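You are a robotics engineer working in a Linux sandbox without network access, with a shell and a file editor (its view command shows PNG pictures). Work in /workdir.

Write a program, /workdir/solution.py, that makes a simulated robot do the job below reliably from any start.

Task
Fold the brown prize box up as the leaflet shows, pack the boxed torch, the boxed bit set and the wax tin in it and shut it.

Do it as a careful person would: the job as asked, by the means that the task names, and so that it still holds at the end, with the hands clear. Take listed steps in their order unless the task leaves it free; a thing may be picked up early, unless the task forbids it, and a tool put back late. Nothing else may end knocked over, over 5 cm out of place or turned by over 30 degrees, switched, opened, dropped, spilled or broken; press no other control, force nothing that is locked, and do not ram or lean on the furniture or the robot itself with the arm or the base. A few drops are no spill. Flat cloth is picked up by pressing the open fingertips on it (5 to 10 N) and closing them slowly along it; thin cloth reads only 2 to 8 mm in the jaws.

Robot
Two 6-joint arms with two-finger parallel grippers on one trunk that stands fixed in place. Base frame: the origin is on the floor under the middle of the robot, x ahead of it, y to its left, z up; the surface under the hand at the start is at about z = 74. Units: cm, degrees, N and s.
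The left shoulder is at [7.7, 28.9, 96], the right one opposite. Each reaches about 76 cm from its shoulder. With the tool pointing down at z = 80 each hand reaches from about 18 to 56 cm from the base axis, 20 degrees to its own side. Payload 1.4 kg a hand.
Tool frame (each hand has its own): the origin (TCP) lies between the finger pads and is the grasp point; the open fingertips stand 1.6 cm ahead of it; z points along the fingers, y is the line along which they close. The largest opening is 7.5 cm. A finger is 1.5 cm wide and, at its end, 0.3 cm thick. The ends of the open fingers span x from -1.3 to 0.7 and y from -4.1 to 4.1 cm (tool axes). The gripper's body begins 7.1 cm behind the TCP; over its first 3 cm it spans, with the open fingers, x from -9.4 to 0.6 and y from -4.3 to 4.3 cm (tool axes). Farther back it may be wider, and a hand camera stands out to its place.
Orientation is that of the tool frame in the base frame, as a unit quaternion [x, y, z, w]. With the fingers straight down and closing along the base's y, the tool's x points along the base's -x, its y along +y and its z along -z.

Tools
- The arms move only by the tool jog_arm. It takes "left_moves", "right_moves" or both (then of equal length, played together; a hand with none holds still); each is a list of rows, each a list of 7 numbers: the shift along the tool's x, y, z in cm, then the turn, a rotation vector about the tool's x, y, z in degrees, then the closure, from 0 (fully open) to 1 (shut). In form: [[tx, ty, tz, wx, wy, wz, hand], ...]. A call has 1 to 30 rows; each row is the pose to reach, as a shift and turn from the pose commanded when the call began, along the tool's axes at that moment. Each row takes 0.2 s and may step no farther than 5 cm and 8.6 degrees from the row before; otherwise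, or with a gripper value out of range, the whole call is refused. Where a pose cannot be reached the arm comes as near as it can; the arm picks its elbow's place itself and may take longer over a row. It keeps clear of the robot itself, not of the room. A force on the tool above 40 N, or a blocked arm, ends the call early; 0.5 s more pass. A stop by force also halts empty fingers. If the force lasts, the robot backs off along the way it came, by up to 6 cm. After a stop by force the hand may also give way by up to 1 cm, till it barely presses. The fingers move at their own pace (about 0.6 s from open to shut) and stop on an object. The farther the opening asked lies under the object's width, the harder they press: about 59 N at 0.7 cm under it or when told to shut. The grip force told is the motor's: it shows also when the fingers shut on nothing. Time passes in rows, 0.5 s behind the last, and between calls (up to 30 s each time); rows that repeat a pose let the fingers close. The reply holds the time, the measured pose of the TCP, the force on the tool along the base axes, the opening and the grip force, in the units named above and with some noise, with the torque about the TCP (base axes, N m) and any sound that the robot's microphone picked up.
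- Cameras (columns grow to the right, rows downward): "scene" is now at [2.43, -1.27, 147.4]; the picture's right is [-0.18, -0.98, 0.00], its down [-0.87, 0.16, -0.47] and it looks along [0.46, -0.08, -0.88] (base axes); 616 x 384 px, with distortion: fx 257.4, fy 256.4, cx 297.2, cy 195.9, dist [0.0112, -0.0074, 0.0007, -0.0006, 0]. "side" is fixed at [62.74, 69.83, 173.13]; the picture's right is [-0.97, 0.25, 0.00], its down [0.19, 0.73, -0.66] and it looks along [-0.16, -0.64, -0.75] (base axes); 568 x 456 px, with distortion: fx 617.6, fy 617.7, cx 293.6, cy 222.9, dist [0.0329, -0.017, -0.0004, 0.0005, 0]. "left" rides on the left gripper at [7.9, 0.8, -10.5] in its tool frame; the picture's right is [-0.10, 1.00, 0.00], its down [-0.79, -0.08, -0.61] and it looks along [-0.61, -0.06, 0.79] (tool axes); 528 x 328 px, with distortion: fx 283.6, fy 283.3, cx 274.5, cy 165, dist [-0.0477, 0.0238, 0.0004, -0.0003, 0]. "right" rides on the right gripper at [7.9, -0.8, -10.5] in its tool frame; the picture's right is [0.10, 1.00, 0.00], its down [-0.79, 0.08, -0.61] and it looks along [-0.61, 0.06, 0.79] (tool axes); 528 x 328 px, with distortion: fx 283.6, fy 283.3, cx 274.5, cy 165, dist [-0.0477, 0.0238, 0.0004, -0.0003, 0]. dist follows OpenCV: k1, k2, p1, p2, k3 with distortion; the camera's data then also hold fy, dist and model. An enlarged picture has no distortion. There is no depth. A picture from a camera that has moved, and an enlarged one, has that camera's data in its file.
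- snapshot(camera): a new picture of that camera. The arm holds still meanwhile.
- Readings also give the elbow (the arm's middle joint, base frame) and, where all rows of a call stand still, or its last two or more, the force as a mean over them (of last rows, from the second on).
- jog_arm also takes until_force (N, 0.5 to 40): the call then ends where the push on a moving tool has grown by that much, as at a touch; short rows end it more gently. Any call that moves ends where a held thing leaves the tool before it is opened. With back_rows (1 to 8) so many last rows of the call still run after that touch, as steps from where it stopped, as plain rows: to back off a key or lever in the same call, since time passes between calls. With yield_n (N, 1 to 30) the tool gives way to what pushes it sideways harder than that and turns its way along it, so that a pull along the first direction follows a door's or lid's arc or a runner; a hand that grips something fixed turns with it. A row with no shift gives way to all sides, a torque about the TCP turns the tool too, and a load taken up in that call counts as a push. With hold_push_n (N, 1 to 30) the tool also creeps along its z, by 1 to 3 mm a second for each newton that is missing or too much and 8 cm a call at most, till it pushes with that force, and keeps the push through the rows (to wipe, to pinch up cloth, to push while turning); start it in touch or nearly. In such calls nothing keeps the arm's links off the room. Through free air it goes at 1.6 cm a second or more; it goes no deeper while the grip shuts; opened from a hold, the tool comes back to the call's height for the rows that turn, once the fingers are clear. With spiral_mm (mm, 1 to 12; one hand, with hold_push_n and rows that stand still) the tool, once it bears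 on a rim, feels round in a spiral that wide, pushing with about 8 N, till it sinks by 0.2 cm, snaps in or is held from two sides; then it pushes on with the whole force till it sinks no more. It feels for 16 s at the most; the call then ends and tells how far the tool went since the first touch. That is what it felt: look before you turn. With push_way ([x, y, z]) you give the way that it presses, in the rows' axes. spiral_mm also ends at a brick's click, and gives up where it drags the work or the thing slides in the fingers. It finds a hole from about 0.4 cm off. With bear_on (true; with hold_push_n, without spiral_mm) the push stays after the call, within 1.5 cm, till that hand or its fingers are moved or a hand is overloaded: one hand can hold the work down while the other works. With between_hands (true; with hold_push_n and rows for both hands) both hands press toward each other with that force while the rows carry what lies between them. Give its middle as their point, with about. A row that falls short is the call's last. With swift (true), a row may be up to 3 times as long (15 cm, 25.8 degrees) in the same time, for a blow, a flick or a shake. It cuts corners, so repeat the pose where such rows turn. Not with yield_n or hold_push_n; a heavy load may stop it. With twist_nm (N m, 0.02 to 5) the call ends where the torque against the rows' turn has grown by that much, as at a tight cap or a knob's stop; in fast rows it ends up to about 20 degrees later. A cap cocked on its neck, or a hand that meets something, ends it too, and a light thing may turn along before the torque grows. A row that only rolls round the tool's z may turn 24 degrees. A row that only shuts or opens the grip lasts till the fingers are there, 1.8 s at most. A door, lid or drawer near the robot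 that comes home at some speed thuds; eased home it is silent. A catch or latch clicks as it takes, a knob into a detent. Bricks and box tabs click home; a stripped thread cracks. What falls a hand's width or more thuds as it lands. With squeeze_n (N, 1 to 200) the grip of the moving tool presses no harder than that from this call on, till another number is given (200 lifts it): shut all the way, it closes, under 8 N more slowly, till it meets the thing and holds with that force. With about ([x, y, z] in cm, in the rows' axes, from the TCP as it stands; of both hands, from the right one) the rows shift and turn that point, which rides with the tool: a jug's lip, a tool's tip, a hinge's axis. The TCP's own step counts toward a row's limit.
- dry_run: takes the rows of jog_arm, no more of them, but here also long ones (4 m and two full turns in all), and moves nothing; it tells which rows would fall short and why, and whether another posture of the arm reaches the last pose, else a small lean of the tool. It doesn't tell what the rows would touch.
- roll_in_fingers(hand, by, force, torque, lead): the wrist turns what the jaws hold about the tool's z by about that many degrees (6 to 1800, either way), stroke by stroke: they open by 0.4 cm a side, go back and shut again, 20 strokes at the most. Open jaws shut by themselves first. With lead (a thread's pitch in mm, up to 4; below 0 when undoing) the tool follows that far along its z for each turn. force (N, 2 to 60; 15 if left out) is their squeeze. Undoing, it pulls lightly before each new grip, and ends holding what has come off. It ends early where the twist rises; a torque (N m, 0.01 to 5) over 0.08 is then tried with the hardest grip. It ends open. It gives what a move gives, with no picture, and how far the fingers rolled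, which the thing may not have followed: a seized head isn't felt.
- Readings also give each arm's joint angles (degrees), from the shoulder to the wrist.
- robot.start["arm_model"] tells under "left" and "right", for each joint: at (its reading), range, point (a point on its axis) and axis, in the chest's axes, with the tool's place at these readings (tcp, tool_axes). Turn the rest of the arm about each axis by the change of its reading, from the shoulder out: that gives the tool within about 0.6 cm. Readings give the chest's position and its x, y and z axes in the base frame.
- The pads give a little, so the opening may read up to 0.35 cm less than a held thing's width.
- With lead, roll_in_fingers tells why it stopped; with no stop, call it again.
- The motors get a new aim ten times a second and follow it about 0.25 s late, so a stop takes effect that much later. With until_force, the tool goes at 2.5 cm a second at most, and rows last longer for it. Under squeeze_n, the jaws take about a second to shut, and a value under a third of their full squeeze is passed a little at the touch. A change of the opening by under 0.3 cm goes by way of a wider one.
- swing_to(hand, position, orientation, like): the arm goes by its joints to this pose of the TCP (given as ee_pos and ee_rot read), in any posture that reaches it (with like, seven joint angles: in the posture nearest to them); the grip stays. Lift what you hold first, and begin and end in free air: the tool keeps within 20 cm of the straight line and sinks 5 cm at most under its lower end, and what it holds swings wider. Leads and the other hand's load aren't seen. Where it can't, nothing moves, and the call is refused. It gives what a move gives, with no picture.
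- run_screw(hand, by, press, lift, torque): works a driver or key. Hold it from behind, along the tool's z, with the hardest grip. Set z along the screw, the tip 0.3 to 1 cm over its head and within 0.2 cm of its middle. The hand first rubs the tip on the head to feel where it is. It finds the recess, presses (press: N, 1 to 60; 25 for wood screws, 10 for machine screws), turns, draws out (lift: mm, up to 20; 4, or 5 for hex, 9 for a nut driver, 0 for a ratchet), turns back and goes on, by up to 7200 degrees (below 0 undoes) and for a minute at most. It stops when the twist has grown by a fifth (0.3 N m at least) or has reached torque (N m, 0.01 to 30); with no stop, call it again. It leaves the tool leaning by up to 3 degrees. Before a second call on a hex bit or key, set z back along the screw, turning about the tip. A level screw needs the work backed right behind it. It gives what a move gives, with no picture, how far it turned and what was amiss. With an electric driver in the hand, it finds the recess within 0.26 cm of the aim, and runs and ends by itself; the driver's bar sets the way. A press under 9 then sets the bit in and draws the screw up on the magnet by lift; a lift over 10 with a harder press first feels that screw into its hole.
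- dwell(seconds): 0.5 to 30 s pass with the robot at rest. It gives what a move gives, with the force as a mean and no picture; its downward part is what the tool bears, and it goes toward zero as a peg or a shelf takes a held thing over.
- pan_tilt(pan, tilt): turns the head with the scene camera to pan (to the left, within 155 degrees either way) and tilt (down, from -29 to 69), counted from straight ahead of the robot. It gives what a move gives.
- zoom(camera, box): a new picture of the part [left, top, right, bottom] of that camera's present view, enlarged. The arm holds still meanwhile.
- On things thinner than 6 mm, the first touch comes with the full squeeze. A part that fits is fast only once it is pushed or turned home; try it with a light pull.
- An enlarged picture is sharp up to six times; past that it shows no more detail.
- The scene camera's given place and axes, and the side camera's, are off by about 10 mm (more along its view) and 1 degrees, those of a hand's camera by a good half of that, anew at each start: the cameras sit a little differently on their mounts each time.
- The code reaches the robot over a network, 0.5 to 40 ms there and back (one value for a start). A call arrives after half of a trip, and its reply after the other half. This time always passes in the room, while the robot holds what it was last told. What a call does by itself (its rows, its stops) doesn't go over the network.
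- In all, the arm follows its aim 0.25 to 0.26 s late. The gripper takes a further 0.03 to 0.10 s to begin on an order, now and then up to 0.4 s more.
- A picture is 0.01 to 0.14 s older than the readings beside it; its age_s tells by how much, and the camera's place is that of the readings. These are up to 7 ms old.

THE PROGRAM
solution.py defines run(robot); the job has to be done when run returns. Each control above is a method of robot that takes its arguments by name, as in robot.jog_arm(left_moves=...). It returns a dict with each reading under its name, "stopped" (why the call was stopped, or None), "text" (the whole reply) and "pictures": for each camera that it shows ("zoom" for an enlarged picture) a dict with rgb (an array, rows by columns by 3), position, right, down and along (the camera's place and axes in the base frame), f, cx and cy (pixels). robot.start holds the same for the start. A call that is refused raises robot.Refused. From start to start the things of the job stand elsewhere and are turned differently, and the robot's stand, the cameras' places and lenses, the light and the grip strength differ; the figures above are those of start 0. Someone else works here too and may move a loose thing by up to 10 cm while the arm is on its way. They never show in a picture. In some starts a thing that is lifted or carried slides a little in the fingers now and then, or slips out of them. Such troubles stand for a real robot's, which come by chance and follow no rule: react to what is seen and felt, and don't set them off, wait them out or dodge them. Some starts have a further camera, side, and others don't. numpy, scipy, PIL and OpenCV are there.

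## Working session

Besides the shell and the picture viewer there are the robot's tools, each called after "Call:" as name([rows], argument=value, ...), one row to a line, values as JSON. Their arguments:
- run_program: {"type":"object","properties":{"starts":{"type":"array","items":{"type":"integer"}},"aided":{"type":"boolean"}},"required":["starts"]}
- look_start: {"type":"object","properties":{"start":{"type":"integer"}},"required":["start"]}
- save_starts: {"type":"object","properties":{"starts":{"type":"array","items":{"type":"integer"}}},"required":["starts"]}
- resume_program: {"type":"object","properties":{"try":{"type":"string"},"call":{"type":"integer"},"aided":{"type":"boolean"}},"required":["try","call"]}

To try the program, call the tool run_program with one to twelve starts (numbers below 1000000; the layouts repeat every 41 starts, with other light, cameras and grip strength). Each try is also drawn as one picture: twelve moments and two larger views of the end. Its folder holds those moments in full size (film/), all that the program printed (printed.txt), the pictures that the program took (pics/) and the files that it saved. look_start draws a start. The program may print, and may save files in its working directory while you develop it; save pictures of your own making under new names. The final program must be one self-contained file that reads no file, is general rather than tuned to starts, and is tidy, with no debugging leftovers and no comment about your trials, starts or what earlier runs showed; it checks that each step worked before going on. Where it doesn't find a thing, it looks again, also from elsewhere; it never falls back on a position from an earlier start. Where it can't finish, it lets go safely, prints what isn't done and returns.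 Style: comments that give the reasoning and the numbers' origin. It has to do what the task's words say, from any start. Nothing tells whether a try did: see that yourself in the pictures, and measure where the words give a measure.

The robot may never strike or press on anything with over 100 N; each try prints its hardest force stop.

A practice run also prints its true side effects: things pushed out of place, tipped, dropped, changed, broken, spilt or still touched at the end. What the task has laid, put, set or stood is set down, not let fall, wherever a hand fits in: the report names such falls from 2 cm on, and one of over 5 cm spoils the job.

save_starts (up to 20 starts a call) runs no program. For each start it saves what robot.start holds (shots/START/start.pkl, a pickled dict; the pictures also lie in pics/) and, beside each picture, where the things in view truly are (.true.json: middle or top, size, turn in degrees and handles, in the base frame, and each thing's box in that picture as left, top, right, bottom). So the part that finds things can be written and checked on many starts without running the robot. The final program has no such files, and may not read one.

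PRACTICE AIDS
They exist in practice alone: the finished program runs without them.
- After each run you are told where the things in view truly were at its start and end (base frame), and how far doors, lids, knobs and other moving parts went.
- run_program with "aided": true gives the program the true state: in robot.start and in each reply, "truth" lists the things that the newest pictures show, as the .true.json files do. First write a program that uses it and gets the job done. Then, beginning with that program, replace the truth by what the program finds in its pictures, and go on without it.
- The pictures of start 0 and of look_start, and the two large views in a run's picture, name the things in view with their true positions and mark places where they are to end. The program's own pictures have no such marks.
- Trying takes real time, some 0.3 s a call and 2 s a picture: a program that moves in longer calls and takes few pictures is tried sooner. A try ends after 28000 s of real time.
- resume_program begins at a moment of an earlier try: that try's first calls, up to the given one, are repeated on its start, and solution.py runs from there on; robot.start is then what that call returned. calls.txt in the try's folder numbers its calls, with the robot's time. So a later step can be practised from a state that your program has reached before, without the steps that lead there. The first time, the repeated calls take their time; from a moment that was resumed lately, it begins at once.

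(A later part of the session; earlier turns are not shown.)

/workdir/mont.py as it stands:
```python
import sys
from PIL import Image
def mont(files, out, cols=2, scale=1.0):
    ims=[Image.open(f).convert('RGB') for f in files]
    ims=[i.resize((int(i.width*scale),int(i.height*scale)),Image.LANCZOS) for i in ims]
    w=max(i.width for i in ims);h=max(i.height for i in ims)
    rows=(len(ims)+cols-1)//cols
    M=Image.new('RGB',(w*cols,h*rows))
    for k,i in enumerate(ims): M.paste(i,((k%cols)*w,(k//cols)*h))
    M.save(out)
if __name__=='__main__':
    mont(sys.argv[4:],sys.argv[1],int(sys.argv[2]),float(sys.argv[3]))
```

```bash
cd /workdir && cat runs/072_start2/log.txt | cut -c1-600; ls runs/072_start2; cat tmp/tr.py; cat src/20_arm.py src/25_card.py
```

```text
resumed 070_start2 213
#213 bend near front ear  <0.23 r[-9 10]z[-1 -3] l[ 5 14]z[-1  6]> held:131,83e-0.2,0.0 fit0 
   => [223 417s] (35.3,-9.9,2.0) nfe=77 T (35.3,-9.9,2.0) nfe=75 
#223 bend far front ear  <0.61 l[ 9 10]z[1 3] r[ -5 -18]z[0 0]>  held:134,78e0.3,-0.1   >>[230] stopped in row 1 (left hand): the held thing left the tool; the commanded pose is now the measured one
fit0 
   => [237 452s] (35.3,-9.9,2.1) ffe=77 T (35.3,-9.9,2.1) nfe=75 fs=80 
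#237 crease inner wall  <0.13 l[ 2 16]z[-3  4] r[-3 -5]z[-2 -5]>  |:0,0,0e4.3,3.2 |:5,4,3e-0.1,-0.0 |:0,1,1e5.1,2.9 |:5,3,3e-0.2,-0.1 |:-0,0,0e4.7,2.7 |:4,3,3e-0.2,-0.1 |:0,1,1e5.0,2.8 TROUBLE Trouble the finger did not catch the inner wall
[261]  l[ 2.  15.6  2.6]e[ 0.  -0.2  0.5]o3.0F[ 1 -1 -1] (36.1,-10.1,1.6) nfe=75 fs=80
fit0 
   => [268 500s] (35.6,-9.4,1.8)  T (35.5,-9.4,1.8) nfe=75 fs=80 
#268 crease inner wall  <0.12 l[ 2 16]z[-3  4] r[-3 -5]z[-2 -5]>  |:5,4,3e-0.0,-0.0 |:-0,0,0e4.8,2.7   >>[278] stopped in row 7 (left hand): the force on the tool passed its limit at 40 N (the readings are from after the stop); the commanded pose is now the mea
|:0,0,0e4.5,3.0 |:4,4,3e0.0,-0.1 |:0,1,1e5.0,2.8 |:5,4,3e0.0,-0.1 |:-0,0,0e4.7,2.5 TROUBLE Trouble the finger did not catch the inner wall
[290]  l[ 2.  15.6  2.3]e[ 0.  -0.2  0.2]o3.0F[0 1 2] (36.2,-9.7,1.3) nfe=75 fs=79
fit0 
   => [299 550s] (35.6,-9.1,1.5)  T (35.6,-9.1,1.5) nfe=75 fs=79 
calls.txt
film
film.png
index.pkl
log.txt
peek_0261.png
peek_0290.png
pics
printed.txt
solution.py
states.pkl
view_0222.pkl
view_0223.pkl
view_0226.pkl
view_0236.pkl
view_0237.pkl
view_0240.pkl
view_0267.pkl
view_0268.pkl
view_0271.pkl
view_0298.pkl
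view_0299.pkl
exec(open('/workdir/dev/off.py').read())
def tr(d,calls,hands=HANDS,names=FRONT_CHAIN):
    S=pickle.load(open(f'/workdir/runs/{d}/states.pkl','rb'))
    for n in calls:
        if n not in S: continue
        j=load_state(Job,Dummy(),S[n]); B=j.card.pose.inv(); T=S[n]['truth']
        out=[]
        for h in hands:
            a=j.arms[h]; t=B@a.tip
            out+=[h[0],(t@V(0,-a.opening/2,0)).round(1),(t@V(0,a.opening/2,0)).round(1) if a.opening>0.3 else '','o%.2f'%a.opening,'F',(B.R@a.felt).round().astype(int)]
        print(n,*out,*[round(T[TN(k)]['now']) for k in names] if T else '')
if __name__=='__main__': tr(sys.argv[1],eval(sys.argv[2]),*[eval(a) for a in sys.argv[3:]])

# ------------------------------------------------------------------ the arms
# Link lengths and joint ranges are those of robot.start["arm_model"]. Joints are counted
# here as: base turn, shoulder, elbow, wrist pitch, wrist yaw, roll.

UPPER_ARM, FOREARM, WRIST_LINK = 26.4, V(24.5, 0, 6.0), 7.4
WRIST_TO_TCP = V(4.4, 0, 16.63)
FOREARM_BEND = atan2(FOREARM[2], FOREARM[0])
TOOL_AXES = np.array([[0, 0, 1.0], [0, 1, 0], [-1, 0, 0]])
# The elbow is kept 8 degrees short of straight, where the arm has no defined posture.
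JOINT_RANGE = np.array([[-140, 140], [-88, 118], [FOREARM_BEND + 8, 175], [-88, 88], [-88, 88], [-118, 118]])
# All planning is for the point between the fingertips: 1.6 cm ahead, less what they give.
TIP = Pose((0, 0, 1.45))
FULL_OPENING = 7.5
# Friction leaves each joint this far behind its command, and gear play leaves each link
# this far behind its reading (degrees, measured in free air).
LAG = V(0.2, 0.8, 0.5, 0.5, 0.55, 0.45)
PLAY = V(0.16, 0.05, 0.02, 0.03, 0.05, 0.04)
# Torque per degree that a joint is held off its command (N m, from pressing on the table).
STIFFNESS = np.radians([80, 80, 80, 10, 10, 10])
# Spread of what the calibration finds: joint zeros, shift and tilt of the arm's foot,
# shift and turn of the camera on the hand, and errors of the two long links.
ARM_SPREAD = np.r_[1, 1, 1, 4, 3, 3, 2, 1, 0.5, 0.5, 1.5, [0.5] * 3, [0.4] * 3, 0.15, 0.15]


def joint_margin(q):
    return min((q - JOINT_RANGE[:, 0]).min(), (JOINT_RANGE[:, 1] - q).min())


def in_range(q):
    return np.clip(q, JOINT_RANGE[:, 0] + 2, JOINT_RANGE[:, 1] - 2)


class Arm:
    """One arm's kinematics, both as the robot reckons them and as they truly are."""

    lost = False            # a stop has left the commanded pose uncertain

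    def __init__(self, name, reply):
        self.name = name
        self.side = 1 if name == "left" else -1
        self.foot = V(6, 30 * self.side, 96)
        self.parked = V(self.side * 17, -20, 112, 70, 0, 0)       # out of the head camera's way
        self.errors = np.zeros(len(ARM_SPREAD))
        self.heading = np.zeros(6)          # the way each joint last moved, -1 to 1
        self.read(reply)
        self.resync()
        self.asked_opening = self.opening
        self.mount = self.read_pose.inv() @ camera_pose(reply["pictures"][name])

    def read(self, reply):
        turn = Rotation.from_quat(reply[self.name + "_ee_rot"]).as_matrix()
        self.read_pose = Pose(reply[self.name + "_ee_pos"], turn)
        self.q = self.nominal_joints(self.read_pose)
        self.opening = reply[self.name + "_opening"]
        self.force = V(*reply[self.name + "_force"])

    def resync(self):
        """After a stop the robot takes the measured pose as the commanded one."""
        self.commanded, self.aim, self.lost = self.read_pose, self.q.copy(), True
        self.trim, self.push = np.zeros(6), np.zeros(6)

    def links(self, q, stretch=(0, 0)):
        """Shoulder, elbow, wrist joint and wrist centre, the wrist's yaw axis, and the TCP."""
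        R = RZ(q[0])
        shoulder = self.foot + 2 * R[:, 0]
        R = R @ RY(q[1])
        elbow = shoulder + (UPPER_ARM + stretch[0]) * R[:, 2]
        R = R @ RY(q[2] - 90)
        wrist = elbow + R @ FOREARM + stretch[1] * R[:, 0]
        R = R @ RY(q[3])
        centre, axis = wrist + WRIST_LINK * R[:, 0], R[:, 2]
        R = R @ RZ(q[4]) @ RX(q[5]) @ TOOL_AXES
        return np.array([shoulder, elbow, wrist, centre]), axis, Pose(centre + R @ WRIST_TO_TCP, R)

    def nominal_pose(self, q):
        return self.links(q)[2]

    def nominal_joints(self, tcp):
        w = tcp @ -WRIST_TO_TCP - self.foot
        turn = atan2(w[1], w[0])
        M = RZ(-turn) @ tcp.R @ TOOL_AXES.T
        pitch = atan2(-M[2, 0], M[0, 0])
        out = np.hypot(w[0], w[1]) - 2 - WRIST_LINK * cos(pitch)
        up = w[2] + WRIST_LINK * sin(pitch)
        fore = np.linalg.norm(FOREARM)
        bend = np.degrees(np.arccos(np.clip(
            (out ** 2 + up ** 2 - UPPER_ARM ** 2 - fore ** 2) / (2 * UPPER_ARM * fore), -1, 1)))
        shoulder = atan2(out, up) - atan2(fore * sin(bend), UPPER_ARM + fore * cos(bend))
        elbow = bend + FOREARM_BEND
        return V(turn, shoulder, elbow, pitch - shoulder - elbow + 90,
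                 atan2(M[1, 0], np.hypot(M[1, 1], M[1, 2])), atan2(-M[1, 2], M[1, 1]))

    def stand(self, errors):
        """From the frame in which the robot reckons this arm to the true one."""
        tilt = from_rotvec(V(errors[9], errors[10], 0))
        return Pose(self.foot + errors[6:9] - tilt @ self.foot, tilt)

    @staticmethod
    def sag(q):
        """How far the hand's weight bends the joints beyond their readings (fitted to pictures)."""
        pitch = q[1] + q[2] + q[3] - 90
        on_pitch = cos(pitch) * (0.95 + 0.53 * cos(q[4])) + 0.08 * sin(pitch)      # N m
        on_yaw = -0.53 * sin(pitch) * sin(q[4])
        return V(0, 0, -0.008 * (q[2] - 85), 0.28 * on_pitch + 0.17 * np.tanh(10 * on_pitch),
                 0.12 * np.tanh(10 * on_yaw), 0)

    def true_tcp(self, q, errors):
        return self.stand(errors) @ self.links(q + errors[:6] + self.sag(q), errors[17:])[2]

    def true_camera(self, q, errors):
        return self.true_tcp(q, errors) @ self.mount.nudged(errors[11:17])

    def tip_at(self, q):
        return self.true_tcp(q, self.errors) @ TIP

    def joints_for(self, tip):
        """Joint angles that put the fingertips truly at this pose."""
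        tcp = self.stand(self.errors).inv() @ tip @ TIP.inv()
        q = self.nominal_joints(tcp)
        q = self.nominal_joints(tcp.shifted(self.links(q)[2].p - self.links(q, self.errors[17:])[2].p))
        return q - self.errors[:6] - self.sag(q - self.errors[:6])

    @property
    def link_angles(self):
        return self.q - PLAY * self.heading

    @property
    def tip(self):
        return self.tip_at(self.link_angles)

    @property
    def target(self):
        return self.tip_at(self.aim)

    def levers(self, q):
        """Joint torques (N m) per unit of force (N) and of torque (N cm) at the fingertips."""
        joints, yaw_axis, tcp = self.links(q + self.errors[:6])
        across = RZ(q[0])[:, 1]
        axes = np.array([V(0, 0, 1), across, across, across, yaw_axis, tcp.R[:, 2]])
        origins = np.vstack([self.foot, joints, joints[3]])
        return np.c_[np.cross(axes, tcp @ TIP.p - origins), axes] / 100

    @property
    def felt(self):
        """The force that the fingertips exert, from how far the joints are held off their command.
        The soft wrist tells its sideways part to about half a newton."""
        held_off = self.nominal_joints(self.commanded) - self.q
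        return np.linalg.lstsq(self.levers(self.q)[:, :3] / (STIFFNESS * LAG)[:, None], held_off / LAG, rcond=None)[0]

    def strain(self, q, push):
        """How far the command must lie beyond q for this push. It is kept within 12 cm and
        19 degrees, since much more makes the robot take the arm for blocked."""
        if not push.any():
            return push
        strain = self.levers(q) @ push / STIFFNESS
        return strain / max(1, *(self.nominal_pose(q).gap(self.nominal_pose(q + strain)) / V(12, 19)))

    def lead(self, q, push):
        """Take q as the next aim and return the pose to command for it, with friction allowed
        for and so that the fingertips exert `push` (force and torque) there."""
        self.heading = np.clip(self.heading + (q - self.aim) / 0.1, -1, 1)
        self.aim, self.push = q, push
        return self.nominal_pose(q + (LAG + PLAY) * self.heading + self.trim + self.strain(q, push))



# ------------------------------------------------------------------ the box
# Box frame: origin on the table under the middle of the box's floor, y toward the front
# wall, x toward the side that lies farther from the robot. Sizes were measured on
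# rectified pictures of the flat blank.

CARD = 0.3


class Panel:
    """A stiff piece of the blank. Its frame lies in the middle of its crease, with x toward
    the panel that it hangs on, y along the crease and z out of the box's inner face."""

    def __init__(self, parent, corners):
        """`corners` go round the flat panel, from one end of its crease to the other."""
        corners = np.c_[corners, np.full(len(corners), CARD / 2)]
        along = corners[-1] - corners[0]
        self.parent = parent
        self.flat = Pose(corners[0] + along / 2, RZ(atan2(along[1], along[0]) + 90))
        if (self.flat.inv() @ corners)[:, 0].mean() > 0:
            self.flat, corners = self.flat @ Pose(R=RZ(180)), corners[::-1]
        self.corners = self.flat.inv() @ corners
        self.low, self.high = self.corners.min(0), self.corners.max(0)
        self.length = -np.interp(0, -self.corners[:, 1].round(3), self.corners[:, 0])


def whole(*half):
    return list(half) + [(-x, y) for x, y in half[::-1]]


PANELS = {
    "floor": Panel(None, whole((8.66, -7.66), (8.66, 7.67))),
    "front wall": Panel("floor", whole((8.8, 7.67), (8.8, 11.76))),
    "wall top": Panel("front wall", whole((8.46, 11.76), (8.4, 12.45))),
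    "inner wall": Panel("wall top", whole((8.4, 12.45), (8.06, 16.21), (6.62, 16.21), (6.3, 16.51),
                                          (3.3, 16.51), (3.0, 16.21))),
    "back wall": Panel("floor", whole((8.66, -7.66), (8.66, -11.76))),
    "lid": Panel("back wall", whole((8.26, -11.76), (8.26, -26.12))),
    "lid flap": Panel("lid", whole((7.68, -26.12), (6.5, -29.28)))}
SIDES = {"near": -1, "far": 1}
for _side, _sign in SIDES.items():
    for _name, _parent, _corners in [
            ("side", "floor", [(8.66, 7.33), (12.7, 7.33), (12.7, -7.33), (8.66, -7.33)]),
            ("front ear", _side + " side", [(9.02, 7.33), (9.02, 12.52), (11.52, 12.52), (12.51, 10.52), (12.51, 7.33)]),
            ("back ear", _side + " side", [(9.02, -7.33), (9.02, -12.18), (11.5, -12.18), (12.51, -10.22),
                                           (12.51, -7.33)]),
            ("wing", "lid", [(8.25, -12.38), (9.33, -12.82), (10.13, -13.62), (10.83, -14.73), (11.46, -16.05),
                             (11.46, -24.1), (8.25, -25.33)])]:
        PANELS[_side + " " + _name] = Panel(_parent, np.array(_corners) * (_sign, 1))
FRONT_CHAIN, BACK_CHAIN, WINGS = ("front wall", "wall top", "inner wall"), ("back wall", "lid"), ("near wing", "far wing")
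ROLLED = dict.fromkeys([*FRONT_CHAIN, "near side", "far side", "near front ear", "far front ear"], 89.5)
SHUT = dict.fromkeys(list(PANELS)[1:], 90)


class Card:
    """Where the box lies and how far each crease is folded (0 is flat)."""

    def __init__(self, pose, angles=None):
        self.pose, self.angles = pose, {**dict.fromkeys(PANELS, 0.0), **(angles or {})}
        self.crease, self.frame = {}, {}        # a panel's frame before and after its own fold
        carried = {None: pose}
        for name, panel in PANELS.items():
            self.crease[name] = carried[panel.parent] @ panel.flat
            self.frame[name] = self.crease[name] @ Pose(R=RY(self.angles[name]))
            carried[name] = self.frame[name] @ panel.flat.inv()

    def bent(self, angles):
        return Card(self.pose, {**self.angles, **angles})

    @property
    def rolled(self):
        return self.angles["wall top"] + self.angles["inner wall"] > 175 and self.angles["front wall"] > 85

    @property
    def lid_turn(self):
        """0 with the lid flat on the table, 180 with it shut."""
        return self.angles["back wall"] + self.angles["lid"]

    @property
    def corners(self):
        return np.vstack([self.frame[name] @ panel.corners for name, panel in PANELS.items()])

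    def distance(self, points, names=PANELS):
        """From each point to the nearest of these panels."""
        nearest = np.full(len(points), 99.0)
        for name in names:
            local = (points - self.frame[name].p) @ self.frame[name].R
            outside = local - np.clip(local, PANELS[name].low, PANELS[name].high)
            nearest = np.minimum(nearest, np.sqrt((outside ** 2).sum(1)) - CARD / 2)
        return nearest


# The part of the floor that the lid's wings and flap leave free.
ZONE = V(-7.3, -6.7), V(7.3, 5.3)


def zone_gap(points):
    return np.minimum(points[..., :2] - ZONE[0], ZONE[1] - points[..., :2]).min(-1)


class Item:
    """A thing to pack: its length, width and height, its hue in degrees, how far down from
    its top that colour goes, and the pose of its middle."""

    def __init__(self, name, size, hue, painted, pose=None):
        self.name, self.size, self.hue, self.painted, self.pose = name, V(*size), hue, painted, pose
        self.round, self.packed = size[0] == size[1], False
        ring = np.arange(0, 360, 22.5) if self.round else V(45, 135, 225, 315)
        self.rim = np.c_[cos(ring), sin(ring), 0 * ring] * self.size / (2 if self.round else np.sqrt(2))
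        self.radius = np.linalg.norm(self.rim[0])

    def at(self, pose):
        return Item(self.name, self.size, self.hue, self.painted, pose)

    def distance(self, points):
        local = abs(self.pose.inv() @ points)
        if self.round:
            local = np.c_[np.hypot(local[:, 0], local[:, 1]), 0 * local[:, 1], local[:, 2]]
        return np.linalg.norm(np.maximum(local - self.size / 2, 0), axis=1)


ITEMS = [Item("boxed torch", (9.8, 3.2, 2.6), 220, 2.6), Item("boxed bit set", (6.6, 4.2, 2.0), 352, 2.0),
         Item("wax tin", (4.7, 4.7, 2.0), 122, 0.8)]
```

```bash
cd /workdir && OMP_NUM_THREADS=1 python tmp/tr.py 072_start2 "range(240,262)" "['left','right']"; grep -h "crease inner" runs/0[5-7]*/log.txt | cut -c1-420; python mont.py tmp/a.png 2 1 runs/072_start2/peek_0261.png runs/072_start2/peek_0290.png
```

```text
240 l [ 1.8 14.7  6.1] [ 1.8 17.4  4.8] o3.00 F [ 0 -2 -3] r [-3.  -5.1  5.7]  o0.00 F [ 0  2 -2] 0 0 0
241 l [ 1.8 14.7  6.1] [ 1.8 17.4  4.8] o3.00 F [ 0 -3 -4] r [-3.  -4.8  0.2]  o0.00 F [  0   6 -22] 0 0 0
242 l [ 1.9 14.5  2. ] [ 1.9 17.2  0.7] o3.00 F [ 0 -2 -3] r [-3.  -4.8  0.2]  o0.00 F [  0   6 -22] 0 0 0
243 l [ 1.8 14.5  1.9] [ 1.8 17.2  0.7] o3.00 F [0 0 0] r [-3.  -4.8  0.2]  o0.00 F [  0   6 -22] 0 0 0
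244 l [ 2.1 14.2  2.3] [ 2.1 16.9  1. ] o3.00 F [-1  2  5] r [-3.  -4.8  0.2]  o0.00 F [  0   6 -22] 0 0 0
245 l [ 2.1 14.2  2.4] [ 2.1 16.9  1.1] o3.00 F [-1  2  5] r [-3.  -4.8  0.2]  o0.00 F [  0   6 -22] 0 0 0
246 l [ 2.  13.4  1.7] [ 2.  16.2  0.4] o3.09 F [  1 -13  -6] r [-3.  -4.8  0.2]  o0.00 F [  0   6 -22] 0 0 0
247 l [3.  9.2 6.3] [ 3.2 11.7  4.7] o3.00 F [ 0 -1  2] r [-3.  -4.7  0.2]  o0.00 F [  0   6 -22] 0 0 0
248 l [ 2.2 14.1  2.8] [ 2.2 16.8  1.5] o3.00 F [0 1 2] r [-3.  -4.7  0.2]  o0.00 F [  0   6 -22] 0 0 0
249 l [ 1.9 13.5  1.7] [ 1.9 16.3  0.4] o3.08 F [  1 -14  -8] r [-3.  -4.7  0.2]  o0.00 F [  0   6 -22] 0 0 0
250 l [ 1.9 13.5  2.8] [ 1.9 16.3  1.6] o3.07 F [ 0 -9  0] r [-3.  -4.7  0.2]  o0.00 F [  0   6 -22] 5 4 3
251 l [2.7 7.8 7.4] [ 3.  10.4  6. ] o3.00 F [0 1 0] r [-3.  -4.7  0.2]  o0.00 F [  0   6 -22] 0 1 1
252 l [ 1.9 14.2  2.8] [ 1.9 16.9  1.5] o3.00 F [0 1 2] r [-3.  -4.7  0.2]  o0.00 F [  0   6 -22] 0 1 1
253 l [ 1.7 13.5  1.7] [ 1.7 16.3  0.4] o3.08 F [  1 -14  -8] r [-3.  -4.7  0.2]  o0.00 F [  0   6 -22] 0 0 0
254 l [ 1.7 13.5  2.7] [ 1.7 16.3  1.5] o3.07 F [ 0 -9  0] r [-3.  -4.7  0.2]  o0.00 F [  0   6 -22] 5 3 3
255 l [2.9 8.2 7.3] [ 3.1 10.8  5.8] o3.00 F [-1  0  1] r [-3.  -4.7  0.2]  o0.00 F [  0   6 -22] 0 0 0
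256 l [ 2.1 14.3  2.9] [ 2.1 17.   1.6] o3.00 F [0 0 0] r [-3.  -4.7  0.2]  o0.00 F [  0   6 -22] 0 0 0
257 l [ 1.7 13.5  1.7] [ 1.7 16.3  0.4] o3.08 F [  1 -14  -7] r [-3.  -4.7  0.2]  o0.00 F [  0   6 -22] 0 0 0
258 l [ 1.8 13.5  2.8] [ 1.8 16.3  1.5] o3.07 F [ 0 -9  1] r [-3.  -4.7  0.2]  o0.00 F [  0   6 -22] 4 3 3
259 l [2.7 8.  7.4] [ 2.9 10.6  5.9] o3.00 F [ 0  0 -1] r [-3.  -4.7  0.2]  o0.00 F [  0   6 -22] 0 1 1
260 l [ 2.  14.2  3.2] [ 2.1 16.9  1.9] o3.00 F [ 1 -1 -1] r [-3.  -4.7  0.2]  o0.00 F [  0   6 -22] 0 1 1
261 l [ 2.  14.2  3.2] [ 2.1 16.9  1.9] o3.00 F [ 1 -1 -1] r [-3.  -4.7  0.2]  o0.00 F [  0   6 -22] 0 1 1
#285 crease inner wall  <0.79 l[ 0 16]z[-3  4] r[ -3 -14]z[-3 -1]>  |:1,1e0.2,0.1 :-0,0,1e4.3,2.7 :-0,0,1e3.5,1.1 :-0,0,1e2.4,0.4 :-0,0,1e1.3,-0.1 :-0,0,1e1.7,0.4 :-0,0,1e1.0,-0.2 :-0,0,1e1.8,-0.6 :-0,0,1e-1.7,-0.8 :-0,0,1e-0.3,-1.1 [306]  l[-0.5 11.3  3.2]e[-0.5  0.3 -1.2]o0.0F[0 0 0] (36.7,-9.6,1.8) ns=73 nW=0 fs=74
#311 crease inner wall  <0.74 l[ 0 16]z[-3  4] r[ -3 -14]z[0 0]>  |:1,0e3.6,2.6 |:1,0e0.2,0.2 :-1,0,0e4.0,2.0 :-1,0,0e3.5,1.3 :-1,0,0e2.4,0.4 :-1,0,0e1.3,-0.1 :-1,0,0e1.7,0.4 :-1,0,0e1.2,0.0 :-1,0,0e1.7,-0.6 :-1,0,0e-1.7,-0.9 :-1,0,0e-0.3,-1.0 [333]  l[-0.5 11.3  3.3]e[-0.5  0.3 -1.1]o0.0F[ 0 -1  2] (36.7,-9.6,1.8) nW=0 fs=74
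#338 crease inner wall  <0.75 l[-2 16]z[-3  4] r[  0 -14]z[-2 -2]>  |:1,0e4.1,2.7 |:1,0e0.2,-0.1 :0,1,1e4.9,2.8 :0,1,1e3.6,1.1 :0,1,1e2.4,0.1 :0,1,1e1.3,-0.2 :0,1,1e1.9,0.2 :0,1,1e1.1,-0.4 :0,1,1e1.7,-0.9 :0,1,1e-1.5,-1.2 :0,1,1e-0.3,-1.4 [362]  l[-2.4 11.3  3. ]e[-0.4  0.3 -1.4]o0.0F[0 0 0] (36.7,-9.5,1.7) nW=0 fs=74
#367 crease inner wall  <0.63 l[ 0 16]z[-3  4] r[ -3 -14]z[-3 -1]> gain0.9   >>[375] stopped in row 6 (left hand): the force on the tool passed its limit at 40 N (the readings are from after the stop); the commanded pose is now the mea
#237 crease inner wall  <0.13 l[ 2 16]z[-3  4] r[-3 -5]z[-2 -5]>  |:0,0,0e4.3,3.2 |:5,4,3e-0.1,-0.0 |:0,1,1e5.1,2.9 |:5,3,3e-0.2,-0.1 |:-0,0,0e4.7,2.7 |:4,3,3e-0.2,-0.1 |:0,1,1e5.0,2.8 TROUBLE Trouble the finger did not catch the inner wall
#268 crease inner wall  <0.12 l[ 2 16]z[-3  4] r[-3 -5]z[-2 -5]>  |:5,4,3e-0.0,-0.0 |:-0,0,0e4.8,2.7   >>[278] stopped in row 7 (left hand): the force on the tool passed its limit at 40 N (the readings are from after the stop); the commanded pose is now the mea
```

View /workdir/tmp/a.png

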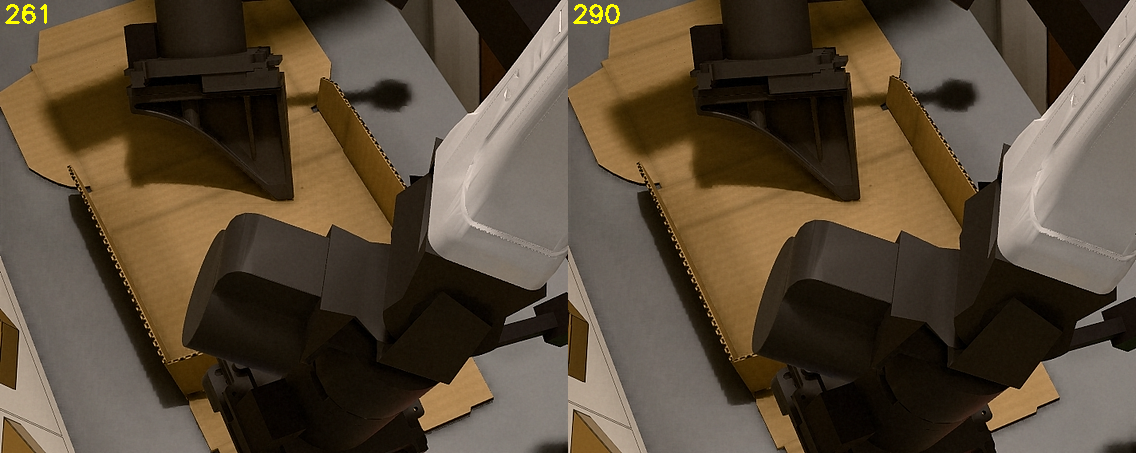

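```bash
cd /workdir && grep -l "SCOOP" runs/*/solution.py | tr '\n' ' '; for d in $(grep -l "SCOOP" runs/*/solution.py | xargs -n1 dirname); do echo "== $d"; grep -hE "l\[ ?-?[0-9]+ +1[5-7]\]|r\[ ?-?[0-9]+ +1[5-7]\]" $d/log.txt $d/printed.txt 2>/dev/null | cut -c1-260 | head -3; done 2>/dev/null | tail -70; grep -A3 "#367" runs/070_start2/log.txt | cut -c1-500
```

```text
runs/034_start16/solution.py runs/035_start16/solution.py runs/036_start16/solution.py runs/037_start16/solution.py runs/038_start16/solution.py runs/039_start16/solution.py runs/040_start16/solution.py runs/041_start16/solution.py runs/042_start16/solution.py runs/043_start16/solution.py runs/044_start16/solution.py runs/045_start16/solution.py runs/046_start16/solution.py runs/047_start16/solution.py runs/048_start16/solution.py runs/049_start16/solution.py runs/050_start16/solution.py runs/051_start16/solution.py runs/052_start16/solution.py runs/053_start16/solution.py runs/054_start16/solution.py runs/055_start16/solution.py runs/056_start16/solution.py runs/057_start16/solution.py runs/058_start16/solution.py runs/059_start16/solution.py runs/060_start16/solution.py runs/061_start16/solution.py runs/062_start16/solution.py runs/063_start16/solution.py runs/064_start16/solution.py runs/065_start16/solution.py runs/066_start16/solution.py runs/067_start1/solution.py runs/067_start17/solution.py runs/067_start19/solution.py runs/067_start2/solution.py runs/067_start9/solution.py runs/068_start1/solution.py runs/068_start16/solution.py runs/068_start2/solution.py runs/068_start7/solution.py runs/069_start2/solution.py runs/070_start2/solution.py runs/070_start7/solution.py runs/071_start2/solution.py runs/072_start2/solution.py == runs/034_start16
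== runs/035_start16
== runs/036_start16
== runs/037_start16
== runs/038_start16
== runs/039_start16
== runs/040_start16
== runs/041_start16
== runs/042_start16
== runs/043_start16
== runs/044_start16
== runs/045_start16
lift inner wall <1.00 l[ 0 16]z[0 4] r[-4  0]z[0 0]> | on:0,-0e0.4,0.3 :0,1e2.7,1.4 :0,1e3.2,1.2 off:0,1e0.2,0.1 | on:0,1e0.5,0.3 :6,3e0.4,-0.0 :13,8e0.4,-0.1 off:0,0e0.0,-0.1 :0,1e2.4,0.9 :0,1e3.1,1.3 :0,1e2.4,0.8 :0,1e1.6,0.4 [211]  l[ 0.2 10.1  7.2]e[ 0.2 -
lift inner wall <1.00 l[ 0 16]z[0 4] r[-4  0]z[0 0]> | on:0,1e0.3,0.3 :5,2e0.2,-0.2 :12,7e0.2,-0.2 off:0,0e-0.0,0.2 | on:0,0e0.3,0.3 :1,1e2.6,1.2 :1,1e3.0,1.2 off:1,1e0.3,0.1 :6,3e0.3,-0.0 :13,8e0.3,-0.0 :24,10e0.2,-0.2 :38,9e-0.0,-0.1 [236]  l[ 0.4 11.6  6.8]
== runs/046_start16
roll front wall <0.94 l[ 0 17]z[0 6] r[-4 -4]z[-1 -3]> [247]  l[ 0.5 14.2  3. ]e[ 0.5 -0.3  0. ]o0.0F[-1 -2 -1] (39.1,-12.0,-2.1) fw=28 wt=3
== runs/047_start16
== runs/048_start16
crease inner wall <0.98 l[ 2 15]z[0 4] r[-4 -4]z[0 0]> |:23,1e0.4,-0.2 :35,5,4e0.8,0.0 :44,7,6e0.6,-0.4 :49,7,6e0.0,-0.1 :47,9,9e0.1,-0.2 :58,11,11e0.1,-0.3 :34,14,49e-0.0,-0.4 TROUBLE a pose is out of reach
== runs/049_start16
crease inner wall <0.88 l[ 0 15]z[0 4] r[-4 -4]z[-2 -5]> |:23,1e0.4,-0.1 :35,4,4e0.7,-0.0 :46,7,6e0.6,-0.3 :52,7,6e0.2,0.2 :49,8,8e0.1,-0.0 :33,15,29e0.2,0.2 :-0,8,93e0.1,-0.5 [256]  l[ 0.2 12.1  1.6]e[ 0.2 -0.2 -0.5]o0.2F[ 0  1 -7] (39.1,-11.8,-2.1) fw=-0 wt=
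roll front wall <0.94 l[ 0 15]z[0 6] r[-4 -4]z[-1 -3]> [270]  l[ 0.3 10.6  5.6]e[ 0.3 -0.8  0.3]o0.0F[-1 -2 -1] (39.1,-11.7,-2.1) fw=38 wt=4 iw=67
== runs/050_start16
crease inner wall <0.94 l[ 0 15]z[0 4] r[-4 -4]z[-3 -1]> |:22,0e0.4,-0.2 :35,5,4e0.8,0.1 :46,7,6e0.7,-0.2 :51,7,5e0.2,0.2 :48,8,8e0.1,-0.1 :31,14,30e0.3,0.2 :-0,9,86e0.2,-0.4 [254]  l[ 0.1 12.2  1.6]e[ 0.1 -0.2 -0.4]o0.2F[-1  1 -6] (39.1,-11.9,-2.0) fw=-0 wt=8
== runs/051_start16
crease inner wall <0.64 l[ 0 15]z[-5  4] r[ -3 -14]z[ 0 -3]> |:24,1e0.6,0.1 :34,4,4e1.0,0.6 :41,6,5e0.7,0.4 :48,7,5e0.1,0.2 :41,9,10e0.5,0.3 :64,10,9e0.2,0.1 :93,7,5e0.3,0.1 :84,14,15e1.4,-0.7 :34,12,77e0.1,-0.8 [259]  l[-0.1 11.1  3.2]e[-0.1  0.  -1. ]o0.2F[-
== runs/052_start16
crease inner wall <0.64 l[ 0 15]z[-5  4] r[ -3 -14]z[ 0 -3]> |:24,1e0.5,0.0 :34,4,4e1.0,0.5 :40,6,5e0.7,0.3 :46,7,6e-0.1,0.2 :45,9,9e0.1,0.2 :65,10,9e0.1,0.3 :92,7,6e0.4,0.0 :68,15,32e0.4,-0.2 :18,11,95e-0.0,-1.1 [258]  l[ 0.  11.1  2.9]e[ 0.  -0.  -1.2]o0.2F[
== runs/053_start16
crease inner wall <0.67 l[-2 15]z[-3  4] r[ -3 -14]z[-3  0]> |:24,1e0.5,-0.0 :29,3,2e1.0,0.5 :31,3,3e1.1,0.4 :33,4,3e0.5,0.5 :42,10,0e1.7,0.9 :68,7,0e1.1,0.4 :92,4,0e0.5,0.0 :95,12,-0e1.9,-1.2 :97,15,-0e3.6,-0.5 [257]  l[-2.   7.5  3.7]e[-0.  -3.6 -0.5]o0.3F[ 
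== runs/054_start16
crease inner wall <0.64 l[ 0 15]z[-5  3] r[ -3 -14]z[-2 -2]> |:24,1e0.4,0.2 :32,4,3e0.4,-0.1 :45,7,6e0.6,-0.1 :63,8,6e0.3,-0.2 :72,7,6e0.4,0.1 :76,4,3e0.7,0.2 :92,7,5e0.5,-0.1 :60,15,41e-0.0,-0.2 :24,11,85e0.1,-0.6 [260]  l[-0.3 10.9  3.8]e[-0.3 -0.1 -0.7]o0.2
== runs/055_start16
crease inner wall <0.64 l[ 0 15]z[-5  3] r[ -3 -14]z[-2 -2]> |:22,0e0.3,-0.1 :31,4,3e0.3,-0.3 :43,7,6e0.3,-0.3 :61,8,6e-0.0,-0.4 :72,7,6e0.3,-0.1 :74,5,5e0.6,-0.1 :91,7,5e0.4,-0.3 :64,15,36e0.1,-0.3 :30,12,78e0.2,-0.5 [258]  l[-0.1 10.7  4.1]e[-0.1 -0.2 -0.5]o
== runs/056_start16
crease inner wall <0.10 l[-2 15]z[-5  3] r[  3 -14]z[ 0 -3]> |:26,2e0.7,0.2 :33,4,4e0.6,-0.1 :45,7,6e0.7,-0.1 :59,8,6e0.1,-0.3 :70,7,6e0.3,-0.1 :74,5,5e0.6,-0.3 :94,14,12e0.8,-0.7 :89,16,15e1.9,-0.1 :33,77,13e0.4,-0.5 [259]  l[-2.1  9.6  4.2]e[-0.1 -0.4 -0.6]o
== runs/057_start16
crease inner wall <0.79 l[ 0 15]z[-3  4] r[ -3 -14]z[-3  0]> |:21,0e0.2,-0.2 :31,4,3e0.2,-0.3 :42,7,6e0.1,-0.5 :60,8,7e-0.2,-0.5 :70,8,7e0.1,-0.1 :75,5,4e0.6,-0.1 :91,6,5e0.5,-0.2 :60,14,36e-0.0,-0.3 :30,12,76e0.3,-0.3 [257]  l[ 0.1 10.7  4. ]e[ 0.2 -0.3 -0.3]
== runs/058_start16
crease inner wall <0.79 l[ 0 15]z[-3  4] r[ -3 -14]z[-3  0]> |:21,0e0.2,-0.1 :31,4,3e0.2,-0.3 :42,7,6e0.1,-0.4 :60,8,7e-0.2,-0.4 :69,8,7e0.1,-0.1 :74,6,5e0.5,0.1 :90,6,5e0.4,-0.1 :56,15,42e-0.2,-0.3 :30,12,75e0.4,-0.2 [257]  l[ 0.1 10.7  4.2]e[ 0.1 -0.3 -0.2]o
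== runs/059_start16
crease inner wall <0.79 l[ 0 15]z[-3  4] r[ -3 -14]z[-3  0]> |:22,0e0.3,-0.1 :31,4,3e0.3,-0.4 :43,7,6e0.2,-0.5 :61,8,6e-0.1,-0.5 :71,8,6e0.2,-0.0 :74,6,5e0.5,-0.0 :91,6,5e0.4,-0.2 :59,15,38e-0.2,-0.4 :30,12,75e0.4,-0.2 [257]  l[ 0.1 10.7  4. ]e[ 0.1 -0.3 -0.3]
== runs/060_start16
crease inner wall <0.79 l[ 0 15]z[-3  4] r[ -3 -14]z[-3  0]> |:21,0e0.2,-0.1 :31,4,3e0.2,-0.3 :42,7,6e0.1,-0.4 :60,8,6e-0.2,-0.5 :70,8,7e0.1,-0.1 :74,6,5e0.4,0.1 :91,6,5e0.5,-0.1 :57,15,40e-0.1,-0.3 :28,12,78e0.3,-0.3 [257]  l[ 0.2 10.7  4.1]e[ 0.2 -0.3 -0.3]o
== runs/061_start16
== runs/062_start16
== runs/063_start16
== runs/064_start16
== runs/065_start16
== runs/066_start16
== runs/067_start1
== runs/067_start17
== runs/067_start19
== runs/067_start2
== runs/067_start9
== runs/068_start1
== runs/068_start16
== runs/068_start2
== runs/068_start7
== runs/069_start2
== runs/070_start2
#285 crease inner wall  <0.79 l[ 0 16]z[-3  4] r[ -3 -14]z[-3 -1]>  |:1,1e0.2,0.1 :-0,0,1e4.3,2.7 :-0,0,1e3.5,1.1 :-0,0,1e2.4,0.4 :-0,0,1e1.3,-0.1 :-0,0,1e1.7,0.4 :-0,0,1e1.0,-0.2 :-0,0,1e1.8,-0.6 :-0,0,1e-1.7,-0.8 :-0,0,1e-0.3,-1.1 [306]  l[-0.5 11.3  3.2]e[-
#311 crease inner wall  <0.74 l[ 0 16]z[-3  4] r[ -3 -14]z[0 0]>  |:1,0e3.6,2.6 |:1,0e0.2,0.2 :-1,0,0e4.0,2.0 :-1,0,0e3.5,1.3 :-1,0,0e2.4,0.4 :-1,0,0e1.3,-0.1 :-1,0,0e1.7,0.4 :-1,0,0e1.2,0.0 :-1,0,0e1.7,-0.6 :-1,0,0e-1.7,-0.9 :-1,0,0e-0.3,-1.0 [333]  l[-0.5 11
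#338 crease inner wall  <0.75 l[-2 16]z[-3  4] r[  0 -14]z[-2 -2]>  |:1,0e4.1,2.7 |:1,0e0.2,-0.1 :0,1,1e4.9,2.8 :0,1,1e3.6,1.1 :0,1,1e2.4,0.1 :0,1,1e1.3,-0.2 :0,1,1e1.9,0.2 :0,1,1e1.1,-0.4 :0,1,1e1.7,-0.9 :0,1,1e-1.5,-1.2 :0,1,1e-0.3,-1.4 [362]  l[-2.4 11.3  3
== runs/070_start7
== runs/071_start2
== runs/072_start2
#237 crease inner wall  <0.13 l[ 2 16]z[-3  4] r[-3 -5]z[-2 -5]>  |:0,0,0e4.3,3.2 |:5,4,3e-0.1,-0.0 |:0,1,1e5.1,2.9 |:5,3,3e-0.2,-0.1 |:-0,0,0e4.7,2.7 |:4,3,3e-0.2,-0.1 |:0,1,1e5.0,2.8 TROUBLE Trouble the finger did not catch the inner wall
#268 crease inner wall  <0.12 l[ 2 16]z[-3  4] r[-3 -5]z[-2 -5]>  |:5,4,3e-0.0,-0.0 |:-0,0,0e4.8,2.7   >>[278] stopped in row 7 (left hand): the force on the tool passed its limit at 40 N (the readings are from after the stop); the commanded pose is now the me
#367 crease inner wall  <0.63 l[ 0 16]z[-3  4] r[ -3 -14]z[-3 -1]> gain0.9   >>[375] stopped in row 6 (left hand): the force on the tool passed its limit at 40 N (the readings are from after the stop); the commanded pose is now the mea
|:1,1e0.3,0.1 :16,13,11e1.0,0.5 :25,13,12e0.7,-0.0 :36,12,11e0.2,-0.2 :53,11,10e-0.6,-0.2 :70,8,7e0.1,0.1 :74,5,5e0.6,0.0 :91,6,5e0.5,-0.1 :60,14,37e0.0,-0.2 :30,12,75e0.3,-0.1 [389]  l[ 0.5 10.7  4.3]e[ 0.5 -0.3 -0.1]o0.2F[-1  1 -3] (36.7,-9.5,1.7) fw=30 wt=10 iw=77 nW=0 fs=74
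fit0 
   => [396 718s] (36.2,-8.8,1.8) fw=48 iw=43 T (36.2,-8.8,1.9) nW=0 fs=74 
```

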